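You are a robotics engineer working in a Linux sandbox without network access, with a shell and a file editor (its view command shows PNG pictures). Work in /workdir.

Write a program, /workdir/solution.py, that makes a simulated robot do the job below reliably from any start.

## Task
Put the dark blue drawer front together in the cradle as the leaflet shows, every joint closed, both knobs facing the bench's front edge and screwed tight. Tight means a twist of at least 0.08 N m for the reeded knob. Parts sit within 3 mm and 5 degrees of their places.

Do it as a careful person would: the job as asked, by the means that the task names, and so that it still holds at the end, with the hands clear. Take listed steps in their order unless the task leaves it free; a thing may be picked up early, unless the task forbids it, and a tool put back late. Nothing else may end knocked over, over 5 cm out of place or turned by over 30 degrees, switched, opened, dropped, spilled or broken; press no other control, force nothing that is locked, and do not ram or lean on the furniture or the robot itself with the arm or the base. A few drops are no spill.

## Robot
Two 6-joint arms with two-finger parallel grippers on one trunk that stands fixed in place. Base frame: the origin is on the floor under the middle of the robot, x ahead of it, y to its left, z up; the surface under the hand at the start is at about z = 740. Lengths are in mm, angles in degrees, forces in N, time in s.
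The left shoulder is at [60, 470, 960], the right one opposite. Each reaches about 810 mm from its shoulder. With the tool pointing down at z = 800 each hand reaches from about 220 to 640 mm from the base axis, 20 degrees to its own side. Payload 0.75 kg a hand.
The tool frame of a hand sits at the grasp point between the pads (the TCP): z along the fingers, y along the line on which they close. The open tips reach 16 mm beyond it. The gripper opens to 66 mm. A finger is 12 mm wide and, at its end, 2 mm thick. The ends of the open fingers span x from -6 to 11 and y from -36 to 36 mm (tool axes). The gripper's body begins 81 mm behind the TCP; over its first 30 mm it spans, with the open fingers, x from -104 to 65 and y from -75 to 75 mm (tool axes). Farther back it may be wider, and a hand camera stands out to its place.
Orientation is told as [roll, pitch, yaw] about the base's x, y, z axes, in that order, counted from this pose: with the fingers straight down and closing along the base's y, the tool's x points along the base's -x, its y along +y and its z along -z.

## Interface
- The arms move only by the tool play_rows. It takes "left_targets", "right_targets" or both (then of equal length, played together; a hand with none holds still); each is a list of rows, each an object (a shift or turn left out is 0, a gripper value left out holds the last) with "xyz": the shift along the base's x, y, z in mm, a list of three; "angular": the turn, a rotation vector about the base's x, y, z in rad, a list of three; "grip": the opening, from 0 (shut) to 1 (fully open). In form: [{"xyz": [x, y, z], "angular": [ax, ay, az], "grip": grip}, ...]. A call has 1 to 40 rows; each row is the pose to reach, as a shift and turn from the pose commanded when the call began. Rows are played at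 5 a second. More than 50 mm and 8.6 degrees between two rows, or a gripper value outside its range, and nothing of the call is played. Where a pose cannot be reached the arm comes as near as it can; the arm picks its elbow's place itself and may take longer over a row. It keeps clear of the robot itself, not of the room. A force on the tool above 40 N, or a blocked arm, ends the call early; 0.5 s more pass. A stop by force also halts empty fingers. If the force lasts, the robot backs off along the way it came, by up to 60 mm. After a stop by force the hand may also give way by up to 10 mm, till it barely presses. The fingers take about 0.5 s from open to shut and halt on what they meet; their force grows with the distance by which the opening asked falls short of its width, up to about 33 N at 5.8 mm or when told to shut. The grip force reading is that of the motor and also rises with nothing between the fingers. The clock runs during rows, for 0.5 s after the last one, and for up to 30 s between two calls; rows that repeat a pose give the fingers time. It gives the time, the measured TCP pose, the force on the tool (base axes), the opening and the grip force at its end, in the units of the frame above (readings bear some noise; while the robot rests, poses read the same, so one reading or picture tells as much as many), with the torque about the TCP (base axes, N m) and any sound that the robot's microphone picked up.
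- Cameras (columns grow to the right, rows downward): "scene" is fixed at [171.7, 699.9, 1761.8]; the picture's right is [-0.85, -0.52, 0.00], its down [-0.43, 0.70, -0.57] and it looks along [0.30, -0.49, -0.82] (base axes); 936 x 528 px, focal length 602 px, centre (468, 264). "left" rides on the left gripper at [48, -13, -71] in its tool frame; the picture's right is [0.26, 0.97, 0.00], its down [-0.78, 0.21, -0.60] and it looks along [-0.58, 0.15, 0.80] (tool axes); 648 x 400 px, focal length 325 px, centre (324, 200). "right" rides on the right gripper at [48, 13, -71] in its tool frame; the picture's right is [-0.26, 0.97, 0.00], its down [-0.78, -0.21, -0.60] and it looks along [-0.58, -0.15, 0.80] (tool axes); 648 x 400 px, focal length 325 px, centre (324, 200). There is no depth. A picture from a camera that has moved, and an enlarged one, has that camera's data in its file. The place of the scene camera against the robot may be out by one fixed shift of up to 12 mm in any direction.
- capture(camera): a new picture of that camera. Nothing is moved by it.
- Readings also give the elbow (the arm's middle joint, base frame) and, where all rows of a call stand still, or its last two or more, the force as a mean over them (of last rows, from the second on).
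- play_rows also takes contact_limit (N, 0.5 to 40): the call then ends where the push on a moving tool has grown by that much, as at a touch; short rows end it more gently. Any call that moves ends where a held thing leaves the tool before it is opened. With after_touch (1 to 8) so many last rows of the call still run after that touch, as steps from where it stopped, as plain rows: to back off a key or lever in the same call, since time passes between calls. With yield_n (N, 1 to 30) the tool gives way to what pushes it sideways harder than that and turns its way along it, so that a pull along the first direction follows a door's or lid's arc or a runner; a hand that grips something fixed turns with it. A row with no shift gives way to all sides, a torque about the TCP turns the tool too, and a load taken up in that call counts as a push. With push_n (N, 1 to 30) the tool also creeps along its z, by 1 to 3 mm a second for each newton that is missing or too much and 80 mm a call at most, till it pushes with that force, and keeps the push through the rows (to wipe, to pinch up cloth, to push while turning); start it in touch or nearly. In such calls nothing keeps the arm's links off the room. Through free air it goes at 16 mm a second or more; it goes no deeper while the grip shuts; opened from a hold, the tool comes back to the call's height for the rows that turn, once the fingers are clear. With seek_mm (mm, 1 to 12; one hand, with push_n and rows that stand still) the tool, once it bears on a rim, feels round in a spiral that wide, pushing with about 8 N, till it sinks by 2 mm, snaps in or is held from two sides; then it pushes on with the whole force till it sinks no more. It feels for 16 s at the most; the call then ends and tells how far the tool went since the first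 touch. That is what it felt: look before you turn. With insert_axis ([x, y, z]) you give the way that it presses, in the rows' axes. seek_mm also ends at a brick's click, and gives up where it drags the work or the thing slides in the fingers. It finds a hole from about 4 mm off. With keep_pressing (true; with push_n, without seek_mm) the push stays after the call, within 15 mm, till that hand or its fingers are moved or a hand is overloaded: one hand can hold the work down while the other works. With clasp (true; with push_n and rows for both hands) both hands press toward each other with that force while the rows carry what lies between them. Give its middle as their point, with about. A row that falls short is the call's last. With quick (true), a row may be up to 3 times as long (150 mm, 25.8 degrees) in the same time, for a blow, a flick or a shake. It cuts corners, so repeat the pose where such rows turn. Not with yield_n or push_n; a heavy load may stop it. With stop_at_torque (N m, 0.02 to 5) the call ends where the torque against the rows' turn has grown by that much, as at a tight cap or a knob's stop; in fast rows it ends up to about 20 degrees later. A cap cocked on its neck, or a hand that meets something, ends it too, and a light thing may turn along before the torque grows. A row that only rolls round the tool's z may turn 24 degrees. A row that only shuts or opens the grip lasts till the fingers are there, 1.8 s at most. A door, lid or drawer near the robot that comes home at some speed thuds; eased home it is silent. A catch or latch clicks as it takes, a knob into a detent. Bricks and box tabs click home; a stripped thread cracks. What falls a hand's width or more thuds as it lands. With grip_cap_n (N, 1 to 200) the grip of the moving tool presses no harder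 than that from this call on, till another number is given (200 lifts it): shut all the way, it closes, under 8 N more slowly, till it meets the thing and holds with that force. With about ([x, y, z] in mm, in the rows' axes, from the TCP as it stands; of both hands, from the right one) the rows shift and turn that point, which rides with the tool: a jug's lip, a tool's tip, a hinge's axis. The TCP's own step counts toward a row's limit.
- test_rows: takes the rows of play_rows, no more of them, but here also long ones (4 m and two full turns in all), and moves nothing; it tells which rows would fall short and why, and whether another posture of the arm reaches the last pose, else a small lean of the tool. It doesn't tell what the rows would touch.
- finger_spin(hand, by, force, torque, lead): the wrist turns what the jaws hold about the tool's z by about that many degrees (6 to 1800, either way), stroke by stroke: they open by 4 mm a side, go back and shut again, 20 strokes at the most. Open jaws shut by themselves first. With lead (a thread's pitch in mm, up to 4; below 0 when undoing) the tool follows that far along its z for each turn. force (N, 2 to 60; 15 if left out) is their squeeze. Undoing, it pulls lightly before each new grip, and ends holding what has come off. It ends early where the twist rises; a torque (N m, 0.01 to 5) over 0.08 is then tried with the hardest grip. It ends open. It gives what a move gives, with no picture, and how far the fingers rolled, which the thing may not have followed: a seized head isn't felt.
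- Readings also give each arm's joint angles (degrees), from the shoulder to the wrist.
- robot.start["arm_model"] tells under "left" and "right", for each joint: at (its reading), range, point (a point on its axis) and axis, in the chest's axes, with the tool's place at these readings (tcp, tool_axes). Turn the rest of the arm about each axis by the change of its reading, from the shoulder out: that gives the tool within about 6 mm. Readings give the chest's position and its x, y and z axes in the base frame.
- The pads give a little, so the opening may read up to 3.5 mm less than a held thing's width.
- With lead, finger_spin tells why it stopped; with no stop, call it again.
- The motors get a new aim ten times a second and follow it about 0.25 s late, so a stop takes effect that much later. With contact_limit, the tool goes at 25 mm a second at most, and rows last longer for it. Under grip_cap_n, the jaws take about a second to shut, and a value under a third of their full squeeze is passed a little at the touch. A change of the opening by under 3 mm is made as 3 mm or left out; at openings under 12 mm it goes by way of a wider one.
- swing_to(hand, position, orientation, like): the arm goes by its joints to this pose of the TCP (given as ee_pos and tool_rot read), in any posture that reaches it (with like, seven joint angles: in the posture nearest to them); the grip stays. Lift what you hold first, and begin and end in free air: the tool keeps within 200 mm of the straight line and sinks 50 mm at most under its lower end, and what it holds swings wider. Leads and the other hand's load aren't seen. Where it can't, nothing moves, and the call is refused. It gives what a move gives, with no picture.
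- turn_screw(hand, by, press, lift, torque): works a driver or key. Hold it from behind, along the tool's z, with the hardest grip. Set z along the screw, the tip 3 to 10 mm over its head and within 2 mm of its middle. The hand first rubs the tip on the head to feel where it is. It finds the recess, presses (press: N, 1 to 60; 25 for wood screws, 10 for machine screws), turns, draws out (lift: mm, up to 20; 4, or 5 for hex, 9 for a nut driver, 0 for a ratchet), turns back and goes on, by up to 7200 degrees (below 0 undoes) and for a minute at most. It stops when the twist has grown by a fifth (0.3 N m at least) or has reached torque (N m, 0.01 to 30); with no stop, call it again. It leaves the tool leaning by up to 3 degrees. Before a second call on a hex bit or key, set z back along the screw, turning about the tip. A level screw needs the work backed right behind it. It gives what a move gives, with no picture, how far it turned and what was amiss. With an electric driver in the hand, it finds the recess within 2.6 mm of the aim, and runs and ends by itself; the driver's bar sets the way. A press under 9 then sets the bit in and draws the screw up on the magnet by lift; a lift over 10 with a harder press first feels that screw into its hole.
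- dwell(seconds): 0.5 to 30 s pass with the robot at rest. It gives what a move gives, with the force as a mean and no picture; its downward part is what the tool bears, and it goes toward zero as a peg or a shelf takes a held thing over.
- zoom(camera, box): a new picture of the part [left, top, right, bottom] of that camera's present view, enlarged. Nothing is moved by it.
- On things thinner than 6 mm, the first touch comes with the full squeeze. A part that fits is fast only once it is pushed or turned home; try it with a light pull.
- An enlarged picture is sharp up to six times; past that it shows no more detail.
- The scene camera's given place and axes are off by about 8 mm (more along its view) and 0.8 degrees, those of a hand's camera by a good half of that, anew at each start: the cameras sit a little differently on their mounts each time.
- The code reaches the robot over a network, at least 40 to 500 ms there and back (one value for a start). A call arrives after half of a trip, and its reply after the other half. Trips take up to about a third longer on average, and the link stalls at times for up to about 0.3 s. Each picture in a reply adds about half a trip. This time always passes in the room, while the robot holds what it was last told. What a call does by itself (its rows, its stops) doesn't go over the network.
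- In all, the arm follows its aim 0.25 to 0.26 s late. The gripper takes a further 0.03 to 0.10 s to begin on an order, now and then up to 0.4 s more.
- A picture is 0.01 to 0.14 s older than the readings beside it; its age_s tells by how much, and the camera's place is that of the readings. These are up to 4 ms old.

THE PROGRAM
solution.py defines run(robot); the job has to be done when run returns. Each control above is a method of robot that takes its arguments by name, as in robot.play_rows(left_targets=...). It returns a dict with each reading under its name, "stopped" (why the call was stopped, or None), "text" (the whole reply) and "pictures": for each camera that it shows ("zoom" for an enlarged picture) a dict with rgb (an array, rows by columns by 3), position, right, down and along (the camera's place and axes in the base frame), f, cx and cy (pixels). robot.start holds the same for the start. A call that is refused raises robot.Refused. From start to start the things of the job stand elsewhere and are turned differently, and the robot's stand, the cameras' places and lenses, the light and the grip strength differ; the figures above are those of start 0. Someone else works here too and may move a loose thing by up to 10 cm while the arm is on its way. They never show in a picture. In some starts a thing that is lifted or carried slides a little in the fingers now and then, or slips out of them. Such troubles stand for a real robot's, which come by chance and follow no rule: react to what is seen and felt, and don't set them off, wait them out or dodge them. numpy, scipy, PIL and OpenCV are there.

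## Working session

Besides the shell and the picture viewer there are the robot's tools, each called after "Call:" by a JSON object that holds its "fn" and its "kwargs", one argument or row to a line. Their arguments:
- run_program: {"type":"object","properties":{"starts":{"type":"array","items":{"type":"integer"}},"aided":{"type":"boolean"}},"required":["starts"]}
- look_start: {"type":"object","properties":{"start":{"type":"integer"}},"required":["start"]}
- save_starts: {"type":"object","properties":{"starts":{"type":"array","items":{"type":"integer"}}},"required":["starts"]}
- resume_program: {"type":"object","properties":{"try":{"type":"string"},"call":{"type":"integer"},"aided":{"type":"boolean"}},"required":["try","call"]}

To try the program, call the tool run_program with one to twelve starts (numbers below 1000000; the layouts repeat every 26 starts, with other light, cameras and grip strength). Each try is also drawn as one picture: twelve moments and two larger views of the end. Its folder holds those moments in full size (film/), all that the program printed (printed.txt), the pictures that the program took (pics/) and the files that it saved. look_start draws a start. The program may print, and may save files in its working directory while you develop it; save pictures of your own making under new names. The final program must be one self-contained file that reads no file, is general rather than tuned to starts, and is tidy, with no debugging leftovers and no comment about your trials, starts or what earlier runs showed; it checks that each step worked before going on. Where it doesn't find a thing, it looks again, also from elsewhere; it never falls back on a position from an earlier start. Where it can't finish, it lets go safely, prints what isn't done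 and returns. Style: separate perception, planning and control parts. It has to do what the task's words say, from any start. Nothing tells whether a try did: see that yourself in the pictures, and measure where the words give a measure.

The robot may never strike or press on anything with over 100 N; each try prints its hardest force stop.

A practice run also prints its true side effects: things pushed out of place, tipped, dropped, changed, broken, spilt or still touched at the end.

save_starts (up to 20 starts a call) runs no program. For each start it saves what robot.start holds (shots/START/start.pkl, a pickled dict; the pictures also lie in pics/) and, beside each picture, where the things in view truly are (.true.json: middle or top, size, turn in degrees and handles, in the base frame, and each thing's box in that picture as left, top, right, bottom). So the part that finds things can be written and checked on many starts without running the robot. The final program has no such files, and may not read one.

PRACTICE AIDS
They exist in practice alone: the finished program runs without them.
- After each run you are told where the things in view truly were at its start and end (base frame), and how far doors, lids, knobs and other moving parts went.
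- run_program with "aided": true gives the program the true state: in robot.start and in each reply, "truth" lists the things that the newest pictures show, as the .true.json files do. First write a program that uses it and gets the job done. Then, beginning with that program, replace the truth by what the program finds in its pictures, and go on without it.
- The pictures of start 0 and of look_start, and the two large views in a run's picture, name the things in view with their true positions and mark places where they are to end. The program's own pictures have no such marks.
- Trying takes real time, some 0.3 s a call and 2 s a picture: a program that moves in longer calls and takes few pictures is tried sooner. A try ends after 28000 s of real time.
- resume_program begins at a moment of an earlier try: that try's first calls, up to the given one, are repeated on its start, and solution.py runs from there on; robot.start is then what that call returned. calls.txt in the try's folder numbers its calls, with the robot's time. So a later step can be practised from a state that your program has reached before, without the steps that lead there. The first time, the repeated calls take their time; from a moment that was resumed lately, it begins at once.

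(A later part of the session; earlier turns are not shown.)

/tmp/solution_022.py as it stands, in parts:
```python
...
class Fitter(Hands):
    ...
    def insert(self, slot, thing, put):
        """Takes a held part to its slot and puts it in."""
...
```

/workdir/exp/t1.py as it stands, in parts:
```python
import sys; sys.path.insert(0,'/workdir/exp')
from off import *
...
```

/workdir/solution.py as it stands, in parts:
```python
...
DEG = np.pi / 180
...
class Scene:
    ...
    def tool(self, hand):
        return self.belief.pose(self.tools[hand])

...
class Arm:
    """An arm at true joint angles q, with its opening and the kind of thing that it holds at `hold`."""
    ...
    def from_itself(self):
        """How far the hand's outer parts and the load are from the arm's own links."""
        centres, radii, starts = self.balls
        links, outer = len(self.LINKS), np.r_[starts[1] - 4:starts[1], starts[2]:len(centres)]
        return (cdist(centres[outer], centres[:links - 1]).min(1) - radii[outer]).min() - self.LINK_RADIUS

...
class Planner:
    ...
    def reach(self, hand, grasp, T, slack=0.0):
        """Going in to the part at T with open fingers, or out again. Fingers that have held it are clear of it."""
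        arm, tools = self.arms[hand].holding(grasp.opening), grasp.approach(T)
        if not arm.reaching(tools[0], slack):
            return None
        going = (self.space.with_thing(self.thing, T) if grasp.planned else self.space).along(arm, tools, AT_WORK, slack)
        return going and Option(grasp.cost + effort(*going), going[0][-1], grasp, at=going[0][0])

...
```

```bash
cd /workdir && cp /tmp/solution_022.py solution.py; grep -c ok runs/024_start0/reach.txt; grep ok runs/024_start0/reach.txt | sed 's/.*|//' | sort | uniq -c; python3 - <<'EOF'
import sys; sys.path.insert(0,'/workdir/exp')
from off import *
for l in open('/workdir/runs/024_start0/reach.txt'):
    if 'BAD' in l:
        h=l.split()[0]; q=np.array(eval(l[l.index('['):l.index(']')+1]))*DEG; a=Arm(h,q,np.zeros(3),66)
        print(h,(q/DEG).round().astype(int),a.tool[:3,3].round().astype(int),'self %.0f'%a.from_itself(),l.split('|')[1].strip())
EOF
```

```text
529
    529  every row is in reach
left [-40 -13 146  76  35  87] [368 581 927] self 107 joint 6 at its end (1 is at the shoulder) short by 4.0 mm and 44.0 degrees
left [ 69 -69 137 103  97 -76] [-127  419 1268] self 67 joint 5 at its end (1 is at the shoulder) short by 26.0 mm and 343.0 degrees
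left [  68  -80  130    3   98 -117] [  68  419 1095] self 37 the arm would meet the robot's body short by 5.0 mm and 257.0 degrees
left [  3 -49  87 101  75 148] [  50  281 1504] self 49 the arm can't take that pose from this posture short by 8.0 mm and 2.0 degrees
left [  35  -27  135 -109   61  -95] [ 409  428 1192] self 88 the arm can't take that pose from this posture short by 2.0 mm and 43.0 degrees
left [   4    6  148  -93   93 -111] [298 654 994] self 48 joint 4 at its end (1 is at the shoulder) short by 3.0 mm and 73.0 degrees
left [-14   2 150 106  85  91] [ 366  348 1002] self 70 joint 4 at its end (1 is at the shoulder) short by 3.0 mm and 59.0 degrees
left [  59  -17  132 -101   73  -76] [ 379  301 1145] self 88 the arm can't take that pose from this posture short by 3.0 mm and 58.0 degrees
left [  54   22   98  -23   96 -122] [309 257 914] self 37 joint 6 at its end (1 is at the shoulder) short by 3.0 mm and 72.0 degrees
left [ -26  -61   95 -116   85   83] [-136  574 1470] self 75 the arm is stretched short by 26.0 mm and 274.0 degrees
left [ 76 -87 126  22  92  10] [  -5  422 1147] self 66 the arm would meet the robot's body short by 5.0 mm and 1.0 degrees
left [  15  -85  109  -90  103 -116] [ -71  707 1277] self 32 the arm would meet the robot's body short by 15.0 mm and 2.0 degrees
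left [107  35  53  28 104  71] [-164   40 1005] self 63 the arm would meet the robot's body short by 23.0 mm and 2.0 degrees
left [  58  -54   55   14   44 -116] [  -2  508 1627] self 92 the arm is stretched short by 29.0 mm and 321.0 degrees
left [  13  -65   71   24   32 -156] [ -46  451 1596] self 93 the arm is stretched short by 24.0 mm and 309.0 degrees
left [  24   30   68  -87   42 -107] [ 703  335 1122] self 97 the arm is stretched short by 18.0 mm and 314.0 degrees
left [-36 -79 109  73  89  28] [ 108  270 1309] self 77 the arm would meet the robot's body short by 11.0 mm and 1.0 degrees
left [ 52 -39 147  -7  95 -10] [120 431 957] self 42 the arm would meet the robot's body short by 7.0 mm and 3.0 degrees
left [ 90 -87 126 -30  65 -92] [ 151  402 1235] self 87 the arm would meet the robot's body short by 3.0 mm and 2.0 degrees
left [-32 -48  87 -92  86 102] [ -44  640 1454] self 62 the arm is stretched short by 18.0 mm and 267.0 degrees
left [  62  -53  133   77   93 -110] [ -71  302 1195] self 48 joint 6 at its end (1 is at the shoulder) short by 5.0 mm and 96.0 degrees
left [-16 -69  62 -40  29 120] [-185  465 1604] self 102 the arm is stretched short by 33.0 mm and 326.0 degrees
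left [ 98 -35 154 -45  59 -61] [156 285 938] self 105 joint 6 at its end (1 is at the shoulder) short by 4.0 mm and 68.0 degrees
left [ 13 -85  84 -48  58 109] [ -95  635 1454] self 84 the arm would meet the robot's body short by 18.0 mm and 4.0 degrees
left [-20 -82 116 -53  76 -67] [  12  617 1284] self 91 the arm would meet the robot's body short by 9.0 mm and 1.0 degrees
left [  77  -29  102   41   60 -110] [  25  127 1244] self 82 joint 5 at its end (1 is at the shoulder) short by 13.0 mm and 195.0 degrees
left [  29   37   86  -35   30 -128] [593 243 833] self 99 joint 6 at its end (1 is at the shoulder) short by 2.0 mm and 32.0 degrees
left [-37 -71 114 -90  92 104] [-110  591 1328] self 53 joint 5 at its end (1 is at the shoulder) short by 21.0 mm and 253.0 degrees
left [ -2 -14 149  59  42 138] [320 364 901] self 88 joint 6 at its end (1 is at the shoulder) short by 3.0 mm and 34.0 degrees
left [ -14  -71   65   48   85 -148] [ -61  287 1442] self 34 the arm is stretched short by 18.0 mm and 309.0 degrees
left [ 82 -10  63  62  91 -79] [ -72  149 1370] self 71 the arm is stretched short by 15.0 mm and 252.0 degrees
left [  -1    8  112 -153   63  -56] [ 578  560 1188] self 105 the arm is stretched short by 11.0 mm and 264.0 degrees
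left [  51   34   65 -106   52  -82] [ 578   64 1156] self 100 the arm is stretched short by 31.0 mm and 322.0 degrees
left [ 81 -52 145 -41  74 -96] [ 209  347 1026] self 77 joint 6 at its end (1 is at the shoulder) short by 2.0 mm and 46.0 degrees
left [  80  -61   90  -63   36 -113] [ 168  452 1534] self 99 the arm is stretched short by 17.0 mm and 276.0 degrees
left [ 97 -87 115  16  54  75] [  11  440 1334] self 102 the arm would meet the robot's body short by 4.0 mm and 1.0 degrees
left [  96  -36   99   90   45 -109] [-110  222 1439] self 94 the arm is stretched short by 16.0 mm and 258.0 degrees
left [103  30  78  51  98 -78] [-187   94  992] self 65 the arm would meet the robot's body short by 19.0 mm and 4.0 degrees
left [ 93 -68 145   2 102 118] [ 53 433 994] self 31 the arm would meet the robot's body short by 7.0 mm and 1.0 degrees
left [  92  -56  135  -64  100 -103] [ 234  404 1145] self 45 joint 6 at its end (1 is at the shoulder) short by 1.0 mm and 39.0 degrees
left [  27  -47  160 -140   93 -105] [ 249  519 1233] self 52 joint 5 at its end (1 is at the shoulder) short by 13.0 mm and 316.0 degrees
left [ 57 -82 156 -96  46  64] [ 248  441 1201] self 110 the arm would meet the robot's body short by 4.0 mm and 1.0 degrees
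left [  78  -44  102  -22   53 -104] [ 176  217 1317] self 91 joint 5 at its end (1 is at the shoulder) short by 13.0 mm and 241.0 degrees
left [  1 -41 152 133  74 113] [ 285  327 1219] self 67 joint 4 at its end (1 is at the shoulder) short by 2.0 mm and 25.0 degrees
left [  -5    9  109 -114   58 -119] [ 538  671 1122] self 79 the arm is stretched short by 9.0 mm and 259.0 degrees
left [-24 -26  84 105  36 126] [ 372  485 1530] self 95 the arm is stretched short by 16.0 mm and 302.0 degrees
left [ -39  -77  107 -136   60  -24] [-159  444 1494] self 109 the arm would meet the robot's body short by 4.0 mm and 1.0 degrees
left [ 94  -4  38  70  54 -72] [-111  168 1583] self 103 the arm is stretched short by 25.0 mm and 314.0 degrees
left [  65    1   41  -34   50 -124] [ 324  101 1491] self 85 the arm is stretched short by 20.0 mm and 333.0 degrees
left [   8  -78  158 -117   64 -143] [ 170  616 1225] self 64 the arm can't take that pose from this posture short by 0.0 mm and 5.0 degrees
left [  68  -54  118  -69   61 -115] [ 277  370 1303] self 78 joint 5 at its end (1 is at the shoulder) short by 12.0 mm and 243.0 degrees
left [ -29  -80  122   -3   92 -106] [ 107  507 1153] self 52 the arm would meet the robot's body short by 8.0 mm and 3.0 degrees
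left [  17  -11  126 -133   39  -53] [ 516  424 1149] self 115 joint 4 at its end (1 is at the shoulder) short by 3.0 mm and 23.0 degrees
left [  -2   16  152 -122   88  -77] [360 651 954] self 76 joint 4 at its end (1 is at the shoulder) short by 4.0 mm and 44.0 degrees
left [-13 -84  47 -68  94 -23] [-376  561 1324] self 60 the arm would meet the robot's body short by 20.0 mm and 2.0 degrees
left [-22 -52  92  -3  66  57] [ 228  550 1368] self 103 the arm can't take that pose from this posture short by 9.0 mm and 2.0 degrees
left [  22  -16   44   73   59 -134] [ 189  243 1599] self 73 the arm is stretched short by 19.0 mm and 314.0 degrees
left [  52  -33  157 -102   79  -77] [ 329  435 1090] self 83 joint 4 at its end (1 is at the shoulder) short by 4.0 mm and 41.0 degrees
left [ 15 -79  49 -56  36  52] [-359  686 1505] self 116 the arm is stretched short by 42.0 mm and 342.0 degrees
left [  78   -6  153 -137  104  -14] [ 250  222 1129] self 42 joint 4 at its end (1 is at the shoulder) short by 3.0 mm and 32.0 degrees
left [  10  -28   75   82   66 -157] [ 236  257 1493] self 57 the arm is stretched short by 14.0 mm and 276.0 degrees
left [ 70 -25 161  50  74 -16] [-48 340 915] self 91 the arm would meet the robot's body short by 4.0 mm and 1.0 degrees
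left [ 13 -85  47   6  42 -79] [-403  559 1476] self 106 the arm would meet the robot's body short by 19.0 mm and 2.0 degrees
left [  -6  -85  161 -113   97    8] [  -5  646 1190] self 57 the arm would meet the robot's body short by 10.0 mm and 3.0 degrees
left [ 78  31  73 -12  47 -97] [ 211 -108  950] self 98 the arm is stretched short by 18.0 mm and 245.0 degrees
left [  70  -58  132  -14   53 -110] [ 175  274 1136] self 88 joint 6 at its end (1 is at the shoulder) short by 3.0 mm and 28.0 degrees
left [  50   19   59 -110   41  -79] [ 531  103 1364] self 107 the arm is stretched short by 27.0 mm and 329.0 degrees
left [-41 -79 157  42  53   1] [ 245  490 1051] self 119 the arm would meet the robot's body short by 3.0 mm and 4.0 degrees
left [ 58  35  89 -93  71 -74] [500 119 971] self 92 joint 2 at its end (1 is at the shoulder) short by 22.0 mm and 286.0 degrees
left [ 56 -83  76 -20  61  16] [   9  654 1468] self 112 the arm would meet the robot's body short by 13.0 mm and 2.0 degrees
left [ -31  -68   89 -107   70   83] [-182  533 1491] self 88 the arm is stretched short by 32.0 mm and 289.0 degrees
left [  33   14  105 -102   74 -100] [ 548  374 1095] self 75 joint 5 at its end (1 is at the shoulder) short by 13.0 mm and 264.0 degrees
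left [ 73 -14 113 -30  63 -98] [ 248  163 1054] self 85 joint 6 at its end (1 is at the shoulder) short by 3.0 mm and 63.0 degrees
left [  -5  -38   61  108   48 -139] [  61  329 1651] self 82 the arm is stretched short by 24.0 mm and 314.0 degrees
left [  5 -85 103  63  61 116] [ -45  322 1399] self 78 the arm would meet the robot's body short by 9.0 mm and 2.0 degrees
left [ -37  -55   84 -128   56   87] [ -95  518 1590] self 95 the arm is stretched short by 28.0 mm and 296.0 degrees
left [-34 -35 103  80  61 141] [ 370  472 1361] self 67 joint 5 at its end (1 is at the shoulder) short by 11.0 mm and 265.0 degrees
left [   0  -84  102 -115  104   64] [-234  647 1313] self 67 the arm would meet the robot's body short by 7.0 mm and 2.0 degrees
left [  82   -6   56    0   85 -100] [ 112   78 1320] self 64 the arm is stretched short by 16.0 mm and 283.0 degrees
left [-26 -80  68 -55  41  82] [-266  432 1526] self 106 the arm is stretched short by 35.0 mm and 325.0 degrees
right [ 56  -6 129 -79  50 -73] [ 393 -245 1007] self 105 joint 6 at its end (1 is at the shoulder) short by 4.0 mm and 56.0 degrees
right [-22 -50 117 116  40 113] [ 292 -438 1427] self 96 joint 5 at its end (1 is at the shoulder) short by 12.0 mm and 255.0 degrees
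right [  8 -53  92  31  61  82] [ 207 -357 1401] self 95 the arm can't take that pose from this posture short by 23.0 mm and 5.0 degrees
right [-41 -77 115  12  52   2] [ 160 -513 1320] self 119 the arm would meet the robot's body short by 6.0 mm and 1.0 degrees
right [ 10  -6 146 104  89 128] [ 283 -233 1065] self 41 joint 4 at its end (1 is at the shoulder) short by 3.0 mm and 60.0 degrees
right [-36 -78  97   2  71 118] [  76 -473 1362] self 67 the arm would meet the robot's body short by 12.0 mm and 3.0 degrees
right [-45 -77  44 -59  28 -39] [-348 -175 1514] self 119 the arm is stretched short by 42.0 mm and 344.0 degrees
right [   2  -77   93   81   63 -130] [ -87 -299 1455] self 70 the arm is stretched short by 22.0 mm and 285.0 degrees
right [ -4  13 153  84  62 102] [ 276 -310  852] self 84 joint 4 at its end (1 is at the shoulder) short by 2.0 mm and 88.0 degrees
right [  -4   -7   38  106   88 -116] [ 209 -288 1557] self 51 the arm is stretched short by 15.0 mm and 304.0 degrees
right [  64  -14  138 -133   32   -6] [ 311 -129 1065] self 122 joint 4 at its end (1 is at the shoulder) short by 2.0 mm and 20.0 degrees
right [ -53  -78   46  -54  106 -119] [-252 -316 1350] self 26 the arm would meet the robot's body short by 18.0 mm and 2.0 degrees
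right [  71   10   50   -6   93 -116] [ 228  -41 1218] self 45 the arm is stretched short by 13.0 mm and 272.0 degrees
right [-20 -43  75  33  45  66] [ 247 -456 1532] self 109 the arm can't take that pose from this posture short by 11.0 mm and 2.0 degrees
right [ -24  -82   64   55   74 -103] [-140 -208 1433] self 73 the arm would meet the robot's body short by 22.0 mm and 5.0 degrees
right [  3 -51  49 120  76 -62] [-248 -317 1543] self 93 the arm is stretched short by 30.0 mm and 329.0 degrees
right [-27 -71 130  62  88 120] [ 184 -336 1194] self 48 joint 5 at its end (1 is at the shoulder) short by 6.0 mm and 2.0 degrees
right [  73   24   72   -3   53 -112] [ 240   82 1013] self 88 the arm is stretched short by 17.0 mm and 236.0 degrees
right [-35 -58 105  16  87  55] [ 201 -502 1242] self 88 the arm can't take that pose from this posture short by 5.0 mm and 2.0 degrees
right [ 54 -24  61 111  88 -59] [ -57 -313 1545] self 77 the arm can't take that pose from this posture short by 27.0 mm and 310.0 degrees
right [-28 -41  70  49  93  90] [ 218 -384 1415] self 62 the arm can't take that pose from this posture short by 13.0 mm and 2.0 degrees
right [-29 -58 105  30  67  48] [ 246 -469 1309] self 105 the arm can't take that pose from this posture short by 7.0 mm and 2.0 degrees
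right [ -2 -55  98  54  49 -38] [ 215 -353 1436] self 116 the arm can't take that pose from this posture short by 9.0 mm and 2.0 degrees
right [-27 -50  88  14  56  70] [ 243 -519 1428] self 103 the arm can't take that pose from this posture short by 15.0 mm and 3.0 degrees
right [-52 -78 157  12  83 -49] [ 139 -503  954] self 58 the arm would meet the robot's body short by 4.0 mm and 1.0 degrees
right [  56   39   65  -19   66 -121] [426 -38 894] self 71 joint 6 at its end (1 is at the shoulder) short by 4.0 mm and 57.0 degrees
right [-32 -80  52  32  84  47] [-127 -229 1433] self 94 the arm would meet the robot's body short by 22.0 mm and 2.0 degrees
right [ 63  -5  82 -91  50 -97] [ 400 -133 1363] self 96 joint 3 at its end (1 is at the shoulder) short by 29.0 mm and 301.0 degrees
right [ 41 -28 132 -78  41 -97] [ 402 -342 1120] self 101 joint 6 at its end (1 is at the shoulder) short by 3.0 mm and 31.0 degrees
right [  4 -58 104  88  67  93] [  95 -283 1429] self 84 the arm can't take that pose from this posture short by 20.0 mm and 4.0 degrees
right [ 49  -4 116 -77  59 -98] [ 446 -280 1078] self 89 joint 6 at its end (1 is at the shoulder) short by 4.0 mm and 53.0 degrees
right [ 97  17  80  92  88 -46] [-191  -45 1199] self 75 the arm would meet the robot's body short by 20.0 mm and 4.0 degrees
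right [  79  -10   44 -104   49 -133] [ 246 -283 1642] self 82 the arm is stretched short by 19.0 mm and 339.0 degrees
right [-37 -56  99  98  76 -12] [ 182 -322 1448] self 87 the arm can't take that pose from this posture short by 10.0 mm and 2.0 degrees
right [ -5 -42  73 -40  88  25] [ 184 -608 1405] self 77 the arm can't take that pose from this posture short by 5.0 mm and 1.0 degrees
right [-22   8 151 139  48  31] [ 433 -515  886] self 118 joint 4 at its end (1 is at the shoulder) short by 3.0 mm and 32.0 degrees
right [ 44  30 115 -98  92 -77] [ 478 -337  962] self 72 joint 4 at its end (1 is at the shoulder) short by 7.0 mm and 93.0 degrees
right [ 12 -66 121  47  50 -19] [ 194 -327 1296] self 119 the arm can't take that pose from this posture short by 6.0 mm and 1.0 degrees
right [-34 -72 132 126 106  46] [  56 -279 1328] self 61 the arm can't take that pose from this posture short by 4.0 mm and 1.0 degrees
right [-39 -79  46  45 106  56] [ -92 -173 1354] self 67 the arm would meet the robot's body short by 25.0 mm and 2.0 degrees
right [ 35   6 126 135  57 102] [ 379 -100 1064] self 88 joint 4 at its end (1 is at the shoulder) short by 1.0 mm and 33.0 degrees
right [ 92 -12  86  -2  24 -88] [  43   10 1321] self 111 the arm is stretched short by 20.0 mm and 274.0 degrees
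right [  26  -20   90   20   67 -155] [ 363 -253 1234] self 57 joint 5 at its end (1 is at the shoulder) short by 7.0 mm and 192.0 degrees
right [-29 -37  61 -14  88  83] [ 187 -595 1438] self 72 the arm can't take that pose from this posture short by 14.0 mm and 4.0 degrees
right [-23 -63 116   5  47 -27] [ 243 -534 1298] self 119 the arm can't take that pose from this posture short by 3.0 mm and 1.0 degrees
right [   8   57   89 -141   86  -62] [ 660 -516  904] self 82 joint 2 at its end (1 is at the shoulder) short by 16.0 mm and 295.0 degrees
right [  -6  -67   43   21   85 -156] [-146 -377 1497] self 30 the arm is stretched short by 25.0 mm and 331.0 degrees
right [  62  -30  143  -90   95 -101] [ 311 -420 1141] self 52 joint 6 at its end (1 is at the shoulder) short by 4.0 mm and 54.0 degrees
right [108  -2  57 137  23 112] [-120  -89 1582] self 107 the arm would meet the robot's body short by 4.0 mm and 2.0 degrees
right [ 90  29  67 -15  47 -89] [ 103  144 1006] self 100 the arm is stretched short by 23.0 mm and 272.0 degrees
right [  51   20   64 -130   33  -39] [ 515  -46 1337] self 119 the arm is stretched short by 21.0 mm and 322.0 degrees
right [ -53  -67  122   75   46 -101] [ 251 -491 1350] self 96 the arm can't take that pose from this posture short by 5.0 mm and 2.0 degrees
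right [ 86  -2 115 -95  84 -69] [ 279 -132 1153] self 84 joint 5 at its end (1 is at the shoulder) short by 17.0 mm and 269.0 degrees
right [ 25 -69 126 139  46 -88] [  65 -363 1453] self 101 the arm can't take that pose from this posture short by 16.0 mm and 3.0 degrees
right [  2 -73  63 119 107 -56] [-348 -316 1327] self 49 the arm is stretched short by 26.0 mm and 312.0 degrees
right [-40 -77  92  57  82  45] [  94 -283 1374] self 95 the arm would meet the robot's body short by 6.0 mm and 1.0 degrees
right [ -9 -35  57  84  43  36] [ 136 -346 1648] self 118 the arm can't take that pose from this posture short by 27.0 mm and 4.0 degrees
right [  74  -16  137 -103   70  -55] [ 320 -218 1112] self 101 the arm can't take that pose from this posture short by 4.0 mm and 55.0 degrees
right [  -2  -11   88  -66   27 -144] [ 533 -567 1340] self 99 the arm is stretched short by 10.0 mm and 286.0 degrees
right [  59   -6   94 -123   66  -89] [ 397 -200 1379] self 87 the arm is stretched short by 19.0 mm and 300.0 degrees
right [  72   20   67  -31   55 -102] [ 314   57 1097] self 89 the arm is stretched short by 26.0 mm and 286.0 degrees
right [  26  -81  148 -152   82    8] [  53 -576 1354] self 80 the arm would meet the robot's body short by 14.0 mm and 4.0 degrees
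right [  5 -60 106  68  73  55] [ 123 -288 1361] self 99 the arm can't take that pose from this posture short by 25.0 mm and 4.0 degrees
right [ 48 -31  73 104  85 -79] [ -33 -285 1517] self 77 the arm can't take that pose from this posture short by 20.0 mm and 318.0 degrees
right [  46   15   90  -21   63 -133] [ 433 -179  967] self 69 joint 6 at its end (1 is at the shoulder) short by 3.0 mm and 44.0 degrees
right [  58   47   45  -60   50 -103] [ 533   44 1025] self 93 the arm is stretched short by 24.0 mm and 333.0 degrees
right [ 98 -14  60 -17  29 -83] [  36  -83 1531] self 111 the arm is stretched short by 23.0 mm and 314.0 degrees
right [  23   39   85  -42   49 -136] [ 592 -356  827] self 82 joint 6 at its end (1 is at the shoulder) short by 3.0 mm and 42.0 degrees
right [  59   21   81  -80   75 -100] [ 482 -142 1112] self 74 the arm is stretched short by 16.0 mm and 298.0 degrees
right [  4 -86  72 133 100  30] [-438 -360 1268] self 62 the arm would meet the robot's body short by 28.0 mm and 4.0 degrees
right [-27 -39  64  11  49  58] [ 231 -524 1557] self 111 the arm can't take that pose from this posture short by 24.0 mm and 4.0 degrees
right [ -9 -66 123  93  49 -28] [ 188 -339 1381] self 118 the arm can't take that pose from this posture short by 4.0 mm and 1.0 degrees
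right [  76   15   72   60   76 -111] [  11   41 1161] self 66 the arm is stretched short by 17.0 mm and 211.0 degrees
right [ 21 -29  47  67  41 -63] [ 106 -323 1664] self 112 the arm can't take that pose from this posture short by 8.0 mm and 1.0 degrees
right [  70  -10   80    4   55 -115] [ 204  -40 1252] self 84 the arm is stretched short by 14.0 mm and 249.0 degrees
right [ 59  29  92 -99  38 -49] [472 -17 975] self 116 the arm is stretched short by 24.0 mm and 273.0 degrees
right [  64   -9  131  -26   97 -110] [ 205 -370  968] self 45 joint 6 at its end (1 is at the shoulder) short by 1.0 mm and 82.0 degrees
right [-31 -34  54 144  37 131] [  56 -386 1707] self 93 the arm can't take that pose from this posture short by 18.0 mm and 5.0 degrees
right [  42   13   61   52   93 -129] [ 283  -62 1206] self 36 joint 5 at its end (1 is at the shoulder) short by 10.0 mm and 210.0 degrees
right [-24 -42  73 -28  47 -53] [ 195 -606 1531] self 113 the arm can't take that pose from this posture short by 8.0 mm and 1.0 degrees
right [-44 -54 151 135  98 136] [ 212 -424 1289] self 24 joint 5 at its end (1 is at the shoulder) short by 12.0 mm and 327.0 degrees
right [  87  -19  100 -108   73  -88] [ 258 -173 1376] self 83 the arm is stretched short by 20.0 mm and 285.0 degrees
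right [  48    8   60 -150   65 -123] [ 398 -233 1534] self 71 the arm is stretched short by 21.0 mm and 337.0 degrees
right [   8  -85  102 -108   32  -21] [-112 -594 1505] self 121 the arm would meet the robot's body short by 19.0 mm and 3.0 degrees
right [-24 -81  48 121 101 131] [-343 -110 1231] self 24 the arm would meet the robot's body short by 12.0 mm and 1.0 degrees
right [ -21  -82  115   37   53 -109] [ 140 -399 1344] self 88 the arm would meet the robot's body short by 14.0 mm and 4.0 degrees
right [ 75  20  63 -75  54 -91] [ 363   47 1232] self 95 the arm is stretched short by 31.0 mm and 320.0 degrees
right [-21 -57 101  92  76  88] [ 151 -297 1426] self 80 the arm can't take that pose from this posture short by 13.0 mm and 2.0 degrees
right [-30 -62 112  56  40 -71] [ 250 -457 1389] self 110 the arm can't take that pose from this posture short by 8.0 mm and 2.0 degrees
right [-38 -28  94 138  68 146] [ 293 -495 1530] self 57 the arm is stretched short by 16.0 mm and 300.0 degrees
right [  77   17   68 -101   50  -63] [ 337   48 1298] self 109 the arm is stretched short by 33.0 mm and 320.0 degrees
```

```bash
cd /workdir && ls && wc -l dev/*.py && cat dev/h_drive.py
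```

```text
b.sh
br.sh
dev
dev_018
dev_019
dev_020
dev_022
exp
lg.sh
mont.py
pics
reg.sh
runs
shots
solution.py
start0
   264 dev/a_geom.py
   128 dev/b_parts.py
   180 dev/c_edges.py
   303 dev/d_belief.py
   179 dev/e_search.py
   453 dev/f_scene.py
   622 dev/g_plan.py
   147 dev/h_drive.py
   251 dev/i_hands.py
   388 dev/j_skills.py
   201 dev/k_job.py
   186 dev/y_debug.py
     8 dev/z_run.py
  3310 total


# ======================================================================================
# Control: driving the soft arms
# ======================================================================================


class Drive:
    """Turns wanted joint readings into commands. It learns the arm's sag and friction as it goes.

    Rows count from a commanded pose that the robot doesn't tell, so that is estimated too.
    """

    STIFFNESS = np.array([43, 265, 227, 10.4, 37, 10.4])
    SMALLEST_MOVE = np.array([0.03, 0.03, 0.04, 0.1, 0.08, 0.12]) * DEG

    def __init__(self, hand, q):
        self.hand, self.q, self.load = hand, q, (0.0, np.zeros(3))
        self.sag = np.array([0.23, 0.07, 0.75, 0.4]) * DEG
        self.friction = np.array([0.19, 1.0, 0.45, 0.18, 0.27, 0.21]) * DEG
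        self.cov = np.diag(np.r_[np.zeros(6), np.array([0.05, 0.04, 0.4, 0.4]) * DEG, 0.15 * self.friction] ** 2)
        self.forget_aim(q)

    def forget_aim(self, q):
        """Takes the command to be the one that would leave the arm at q."""
        self.q, self.way = q, np.zeros(6)
        self.aim = self.command(q, self.way)
        self.cov[:6, :] = self.cov[:, :6] = 0
        self.cov[:6, :6] = np.diag(np.r_[np.full(3, 2 * DEG), np.full(3, 12)] ** 2)
        self.learn(q)

    def droop(self, q):
        posture = Posture(self.hand, q)
        own = posture.weight_torques()
        return np.r_[0, self.sag, 0] * own + (posture.weight_torques(*self.load) - own) / self.STIFFNESS

    def command(self, q, way):
        return Posture(self.hand, q - self.droop(q) + self.friction * way).tool

    def commands(self, path):
        """The poses to command for a path of joint readings, pushing each joint the way it has to go."""
        poses, rest, way = [], self.q, np.zeros(6)
        for q in path:
            moves = np.abs(q - rest) > self.SMALLEST_MOVE
            way, rest = np.where(moves, np.sign(q - rest), way), np.where(moves, q, rest)
            poses.append(self.command(q, way))
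        self.way = way
        return poses

    def lead(self, q, force, point):
        """How far beyond q the joints must be sent to press with a force (N) at a point."""
        return Posture(self.hand, q).twists().T @ np.r_[cross(point, force), force] / 1000 / self.STIFFNESS

    def learn(self, q):
        """Takes in where the joints came to rest in free air."""
        aimed = joint_angles(self.hand, self.aim)
        travel, self.q = np.abs(q - self.q).max(), q
        if aimed is None:
            return
        self.cov[:6, :6] += np.diag(np.r_[np.full(3, 0.1 * DEG), np.full(3, 0.3)] ** 2) * (1 + 6 * min(travel, 0.5))
        posture = Posture(self.hand, aimed)
        errors = twists(posture.tool)
        errors[3:, 3:] = np.eye(3)
        rates = np.c_[np.linalg.lstsq(posture.twists(), errors, rcond=1e-6)[0],
                      np.diag(posture.weight_torques())[:, 1:5], -np.diag(self.way)]
        noise = np.where(self.way != 0, 0.06 * DEG, 0.7 * self.friction)
        gain = self.cov @ rates.T @ np.linalg.inv(rates @ self.cov @ rates.T + np.diag(noise ** 2))
        step = gain @ (q - aimed - self.droop(q) + self.friction * self.way)
        self.cov = self.cov - gain @ rates @ self.cov
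        self.aim = pose(self.aim[:3, :3] @ rotation(step[:3]), self.aim[:3, 3] + step[3:6])
        self.sag, self.friction = self.sag + step[6:10], np.maximum(self.friction + step[10:], 0.05 * DEG)


class Arms:
    """The robot's two arms: plays paths of joint readings and keeps the latest readings."""

    ROW_SHIFT, ROW_TURN, ROW_ROLL, ROWS = 49.0, 8.4 * DEG, 23 * DEG, 40

    def __init__(self, robot):
        self.robot = robot
        self.take(robot.start)
        self.drives = {hand: Drive(hand, self.q[hand]) for hand in SIDE}

    def take(self, reply):
        self.reply = reply
        self.q = {hand: joint_angles(hand, tool_reading(reply, hand)) for hand in SIDE}
        for hand, q in self.q.items():
            if q is None:
                self.q[hand] = np.delete(reply[hand + "_joint angles"], 2) * DEG
        self.opening = {hand: reply[hand + "_grip_width"] for hand in SIDE}
        return reply

    def follow(self, paths, openings=None, free=True, **options):
        """Plays a path for each hand named; returns why it was stopped, or None."""
        stopped = self.play({hand: self.drives[hand].commands(path) for hand, path in paths.items()},
                            openings, **options)
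        if free and not stopped:
            for hand in paths:
                self.drives[hand].learn(self.q[hand])
        return stopped

    def play(self, commands, openings=None, **options):
        """Commands a list of poses for each hand named, in rows that are short enough."""
        count = max(map(len, commands.values()))
        steps = [{hand: self.drives[hand].aim for hand in commands}]
        for k in range(count):
            last, step = steps[-1], {hand: poses[min(k, len(poses) - 1)] for hand, poses in commands.items()}
            size = max(np.max(np.divide(gap(last[hand], step[hand]), (self.ROW_SHIFT, self.ROW_TURN)))
                       for hand in step)
            pieces = int(size) + 1
            steps += [{hand: blend(last[hand], step[hand], n / pieces) for hand in step}
                      for n in range(1, pieces + 1)]
        for first in range(1, len(steps), self.ROWS):
            chunk = steps[first:first + self.ROWS]
            rows = {hand + "_targets": [self._row(hand, step[hand], (openings or {}).get(hand)) for step in chunk]
                    for hand in commands}
            stopped = self.take(self.robot.play_rows(**rows, **options))["stopped"]
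            for hand in commands:
                self.drives[hand].aim = chunk[-1][hand]
                if stopped:
                    self.drives[hand].forget_aim(self.q[hand])
            if stopped:
                return stopped
        return None

    def twist(self, hand, moves, squeeze):
        """Makes some moves, each an opening and then an angle of the last joint; returns the torque at the end."""
        drive, rows, rolled = self.drives[hand], [], 0.0
        start = joint_angles(hand, drive.aim)[5]
        for opening, angle in moves:
            goal = SIDE[hand] * (angle - start)
            rows += [{"angular": (roll * drive.aim[:3, 2]).tolist(), "grip": opening / FULL_OPENING}
                     for roll in np.linspace(rolled, goal, int(abs(goal - rolled) / self.ROW_ROLL) + 2)]
            rolled = goal
        reply = self.take(self.robot.play_rows(**{hand + "_targets": rows}, grip_cap_n=squeeze))
        drive.aim, drive.q = drive.aim @ pose(rot_z(rolled)), self.q[hand]
        if reply["stopped"]:
            drive.forget_aim(self.q[hand])
        return -np.dot(reply[hand + "_wrist_torque"], tool_reading(reply, hand)[:3, 2])

    def _row(self, hand, target, opening):
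        aim = self.drives[hand].aim
        row = {"xyz": (target[:3, 3] - aim[:3, 3]).tolist(),
               "angular": rotation_vector(target[:3, :3] @ aim[:3, :3].T).tolist()}
        if opening is not None:
            row["grip"] = float(np.clip(opening / FULL_OPENING, 0, 1))
        return row
```

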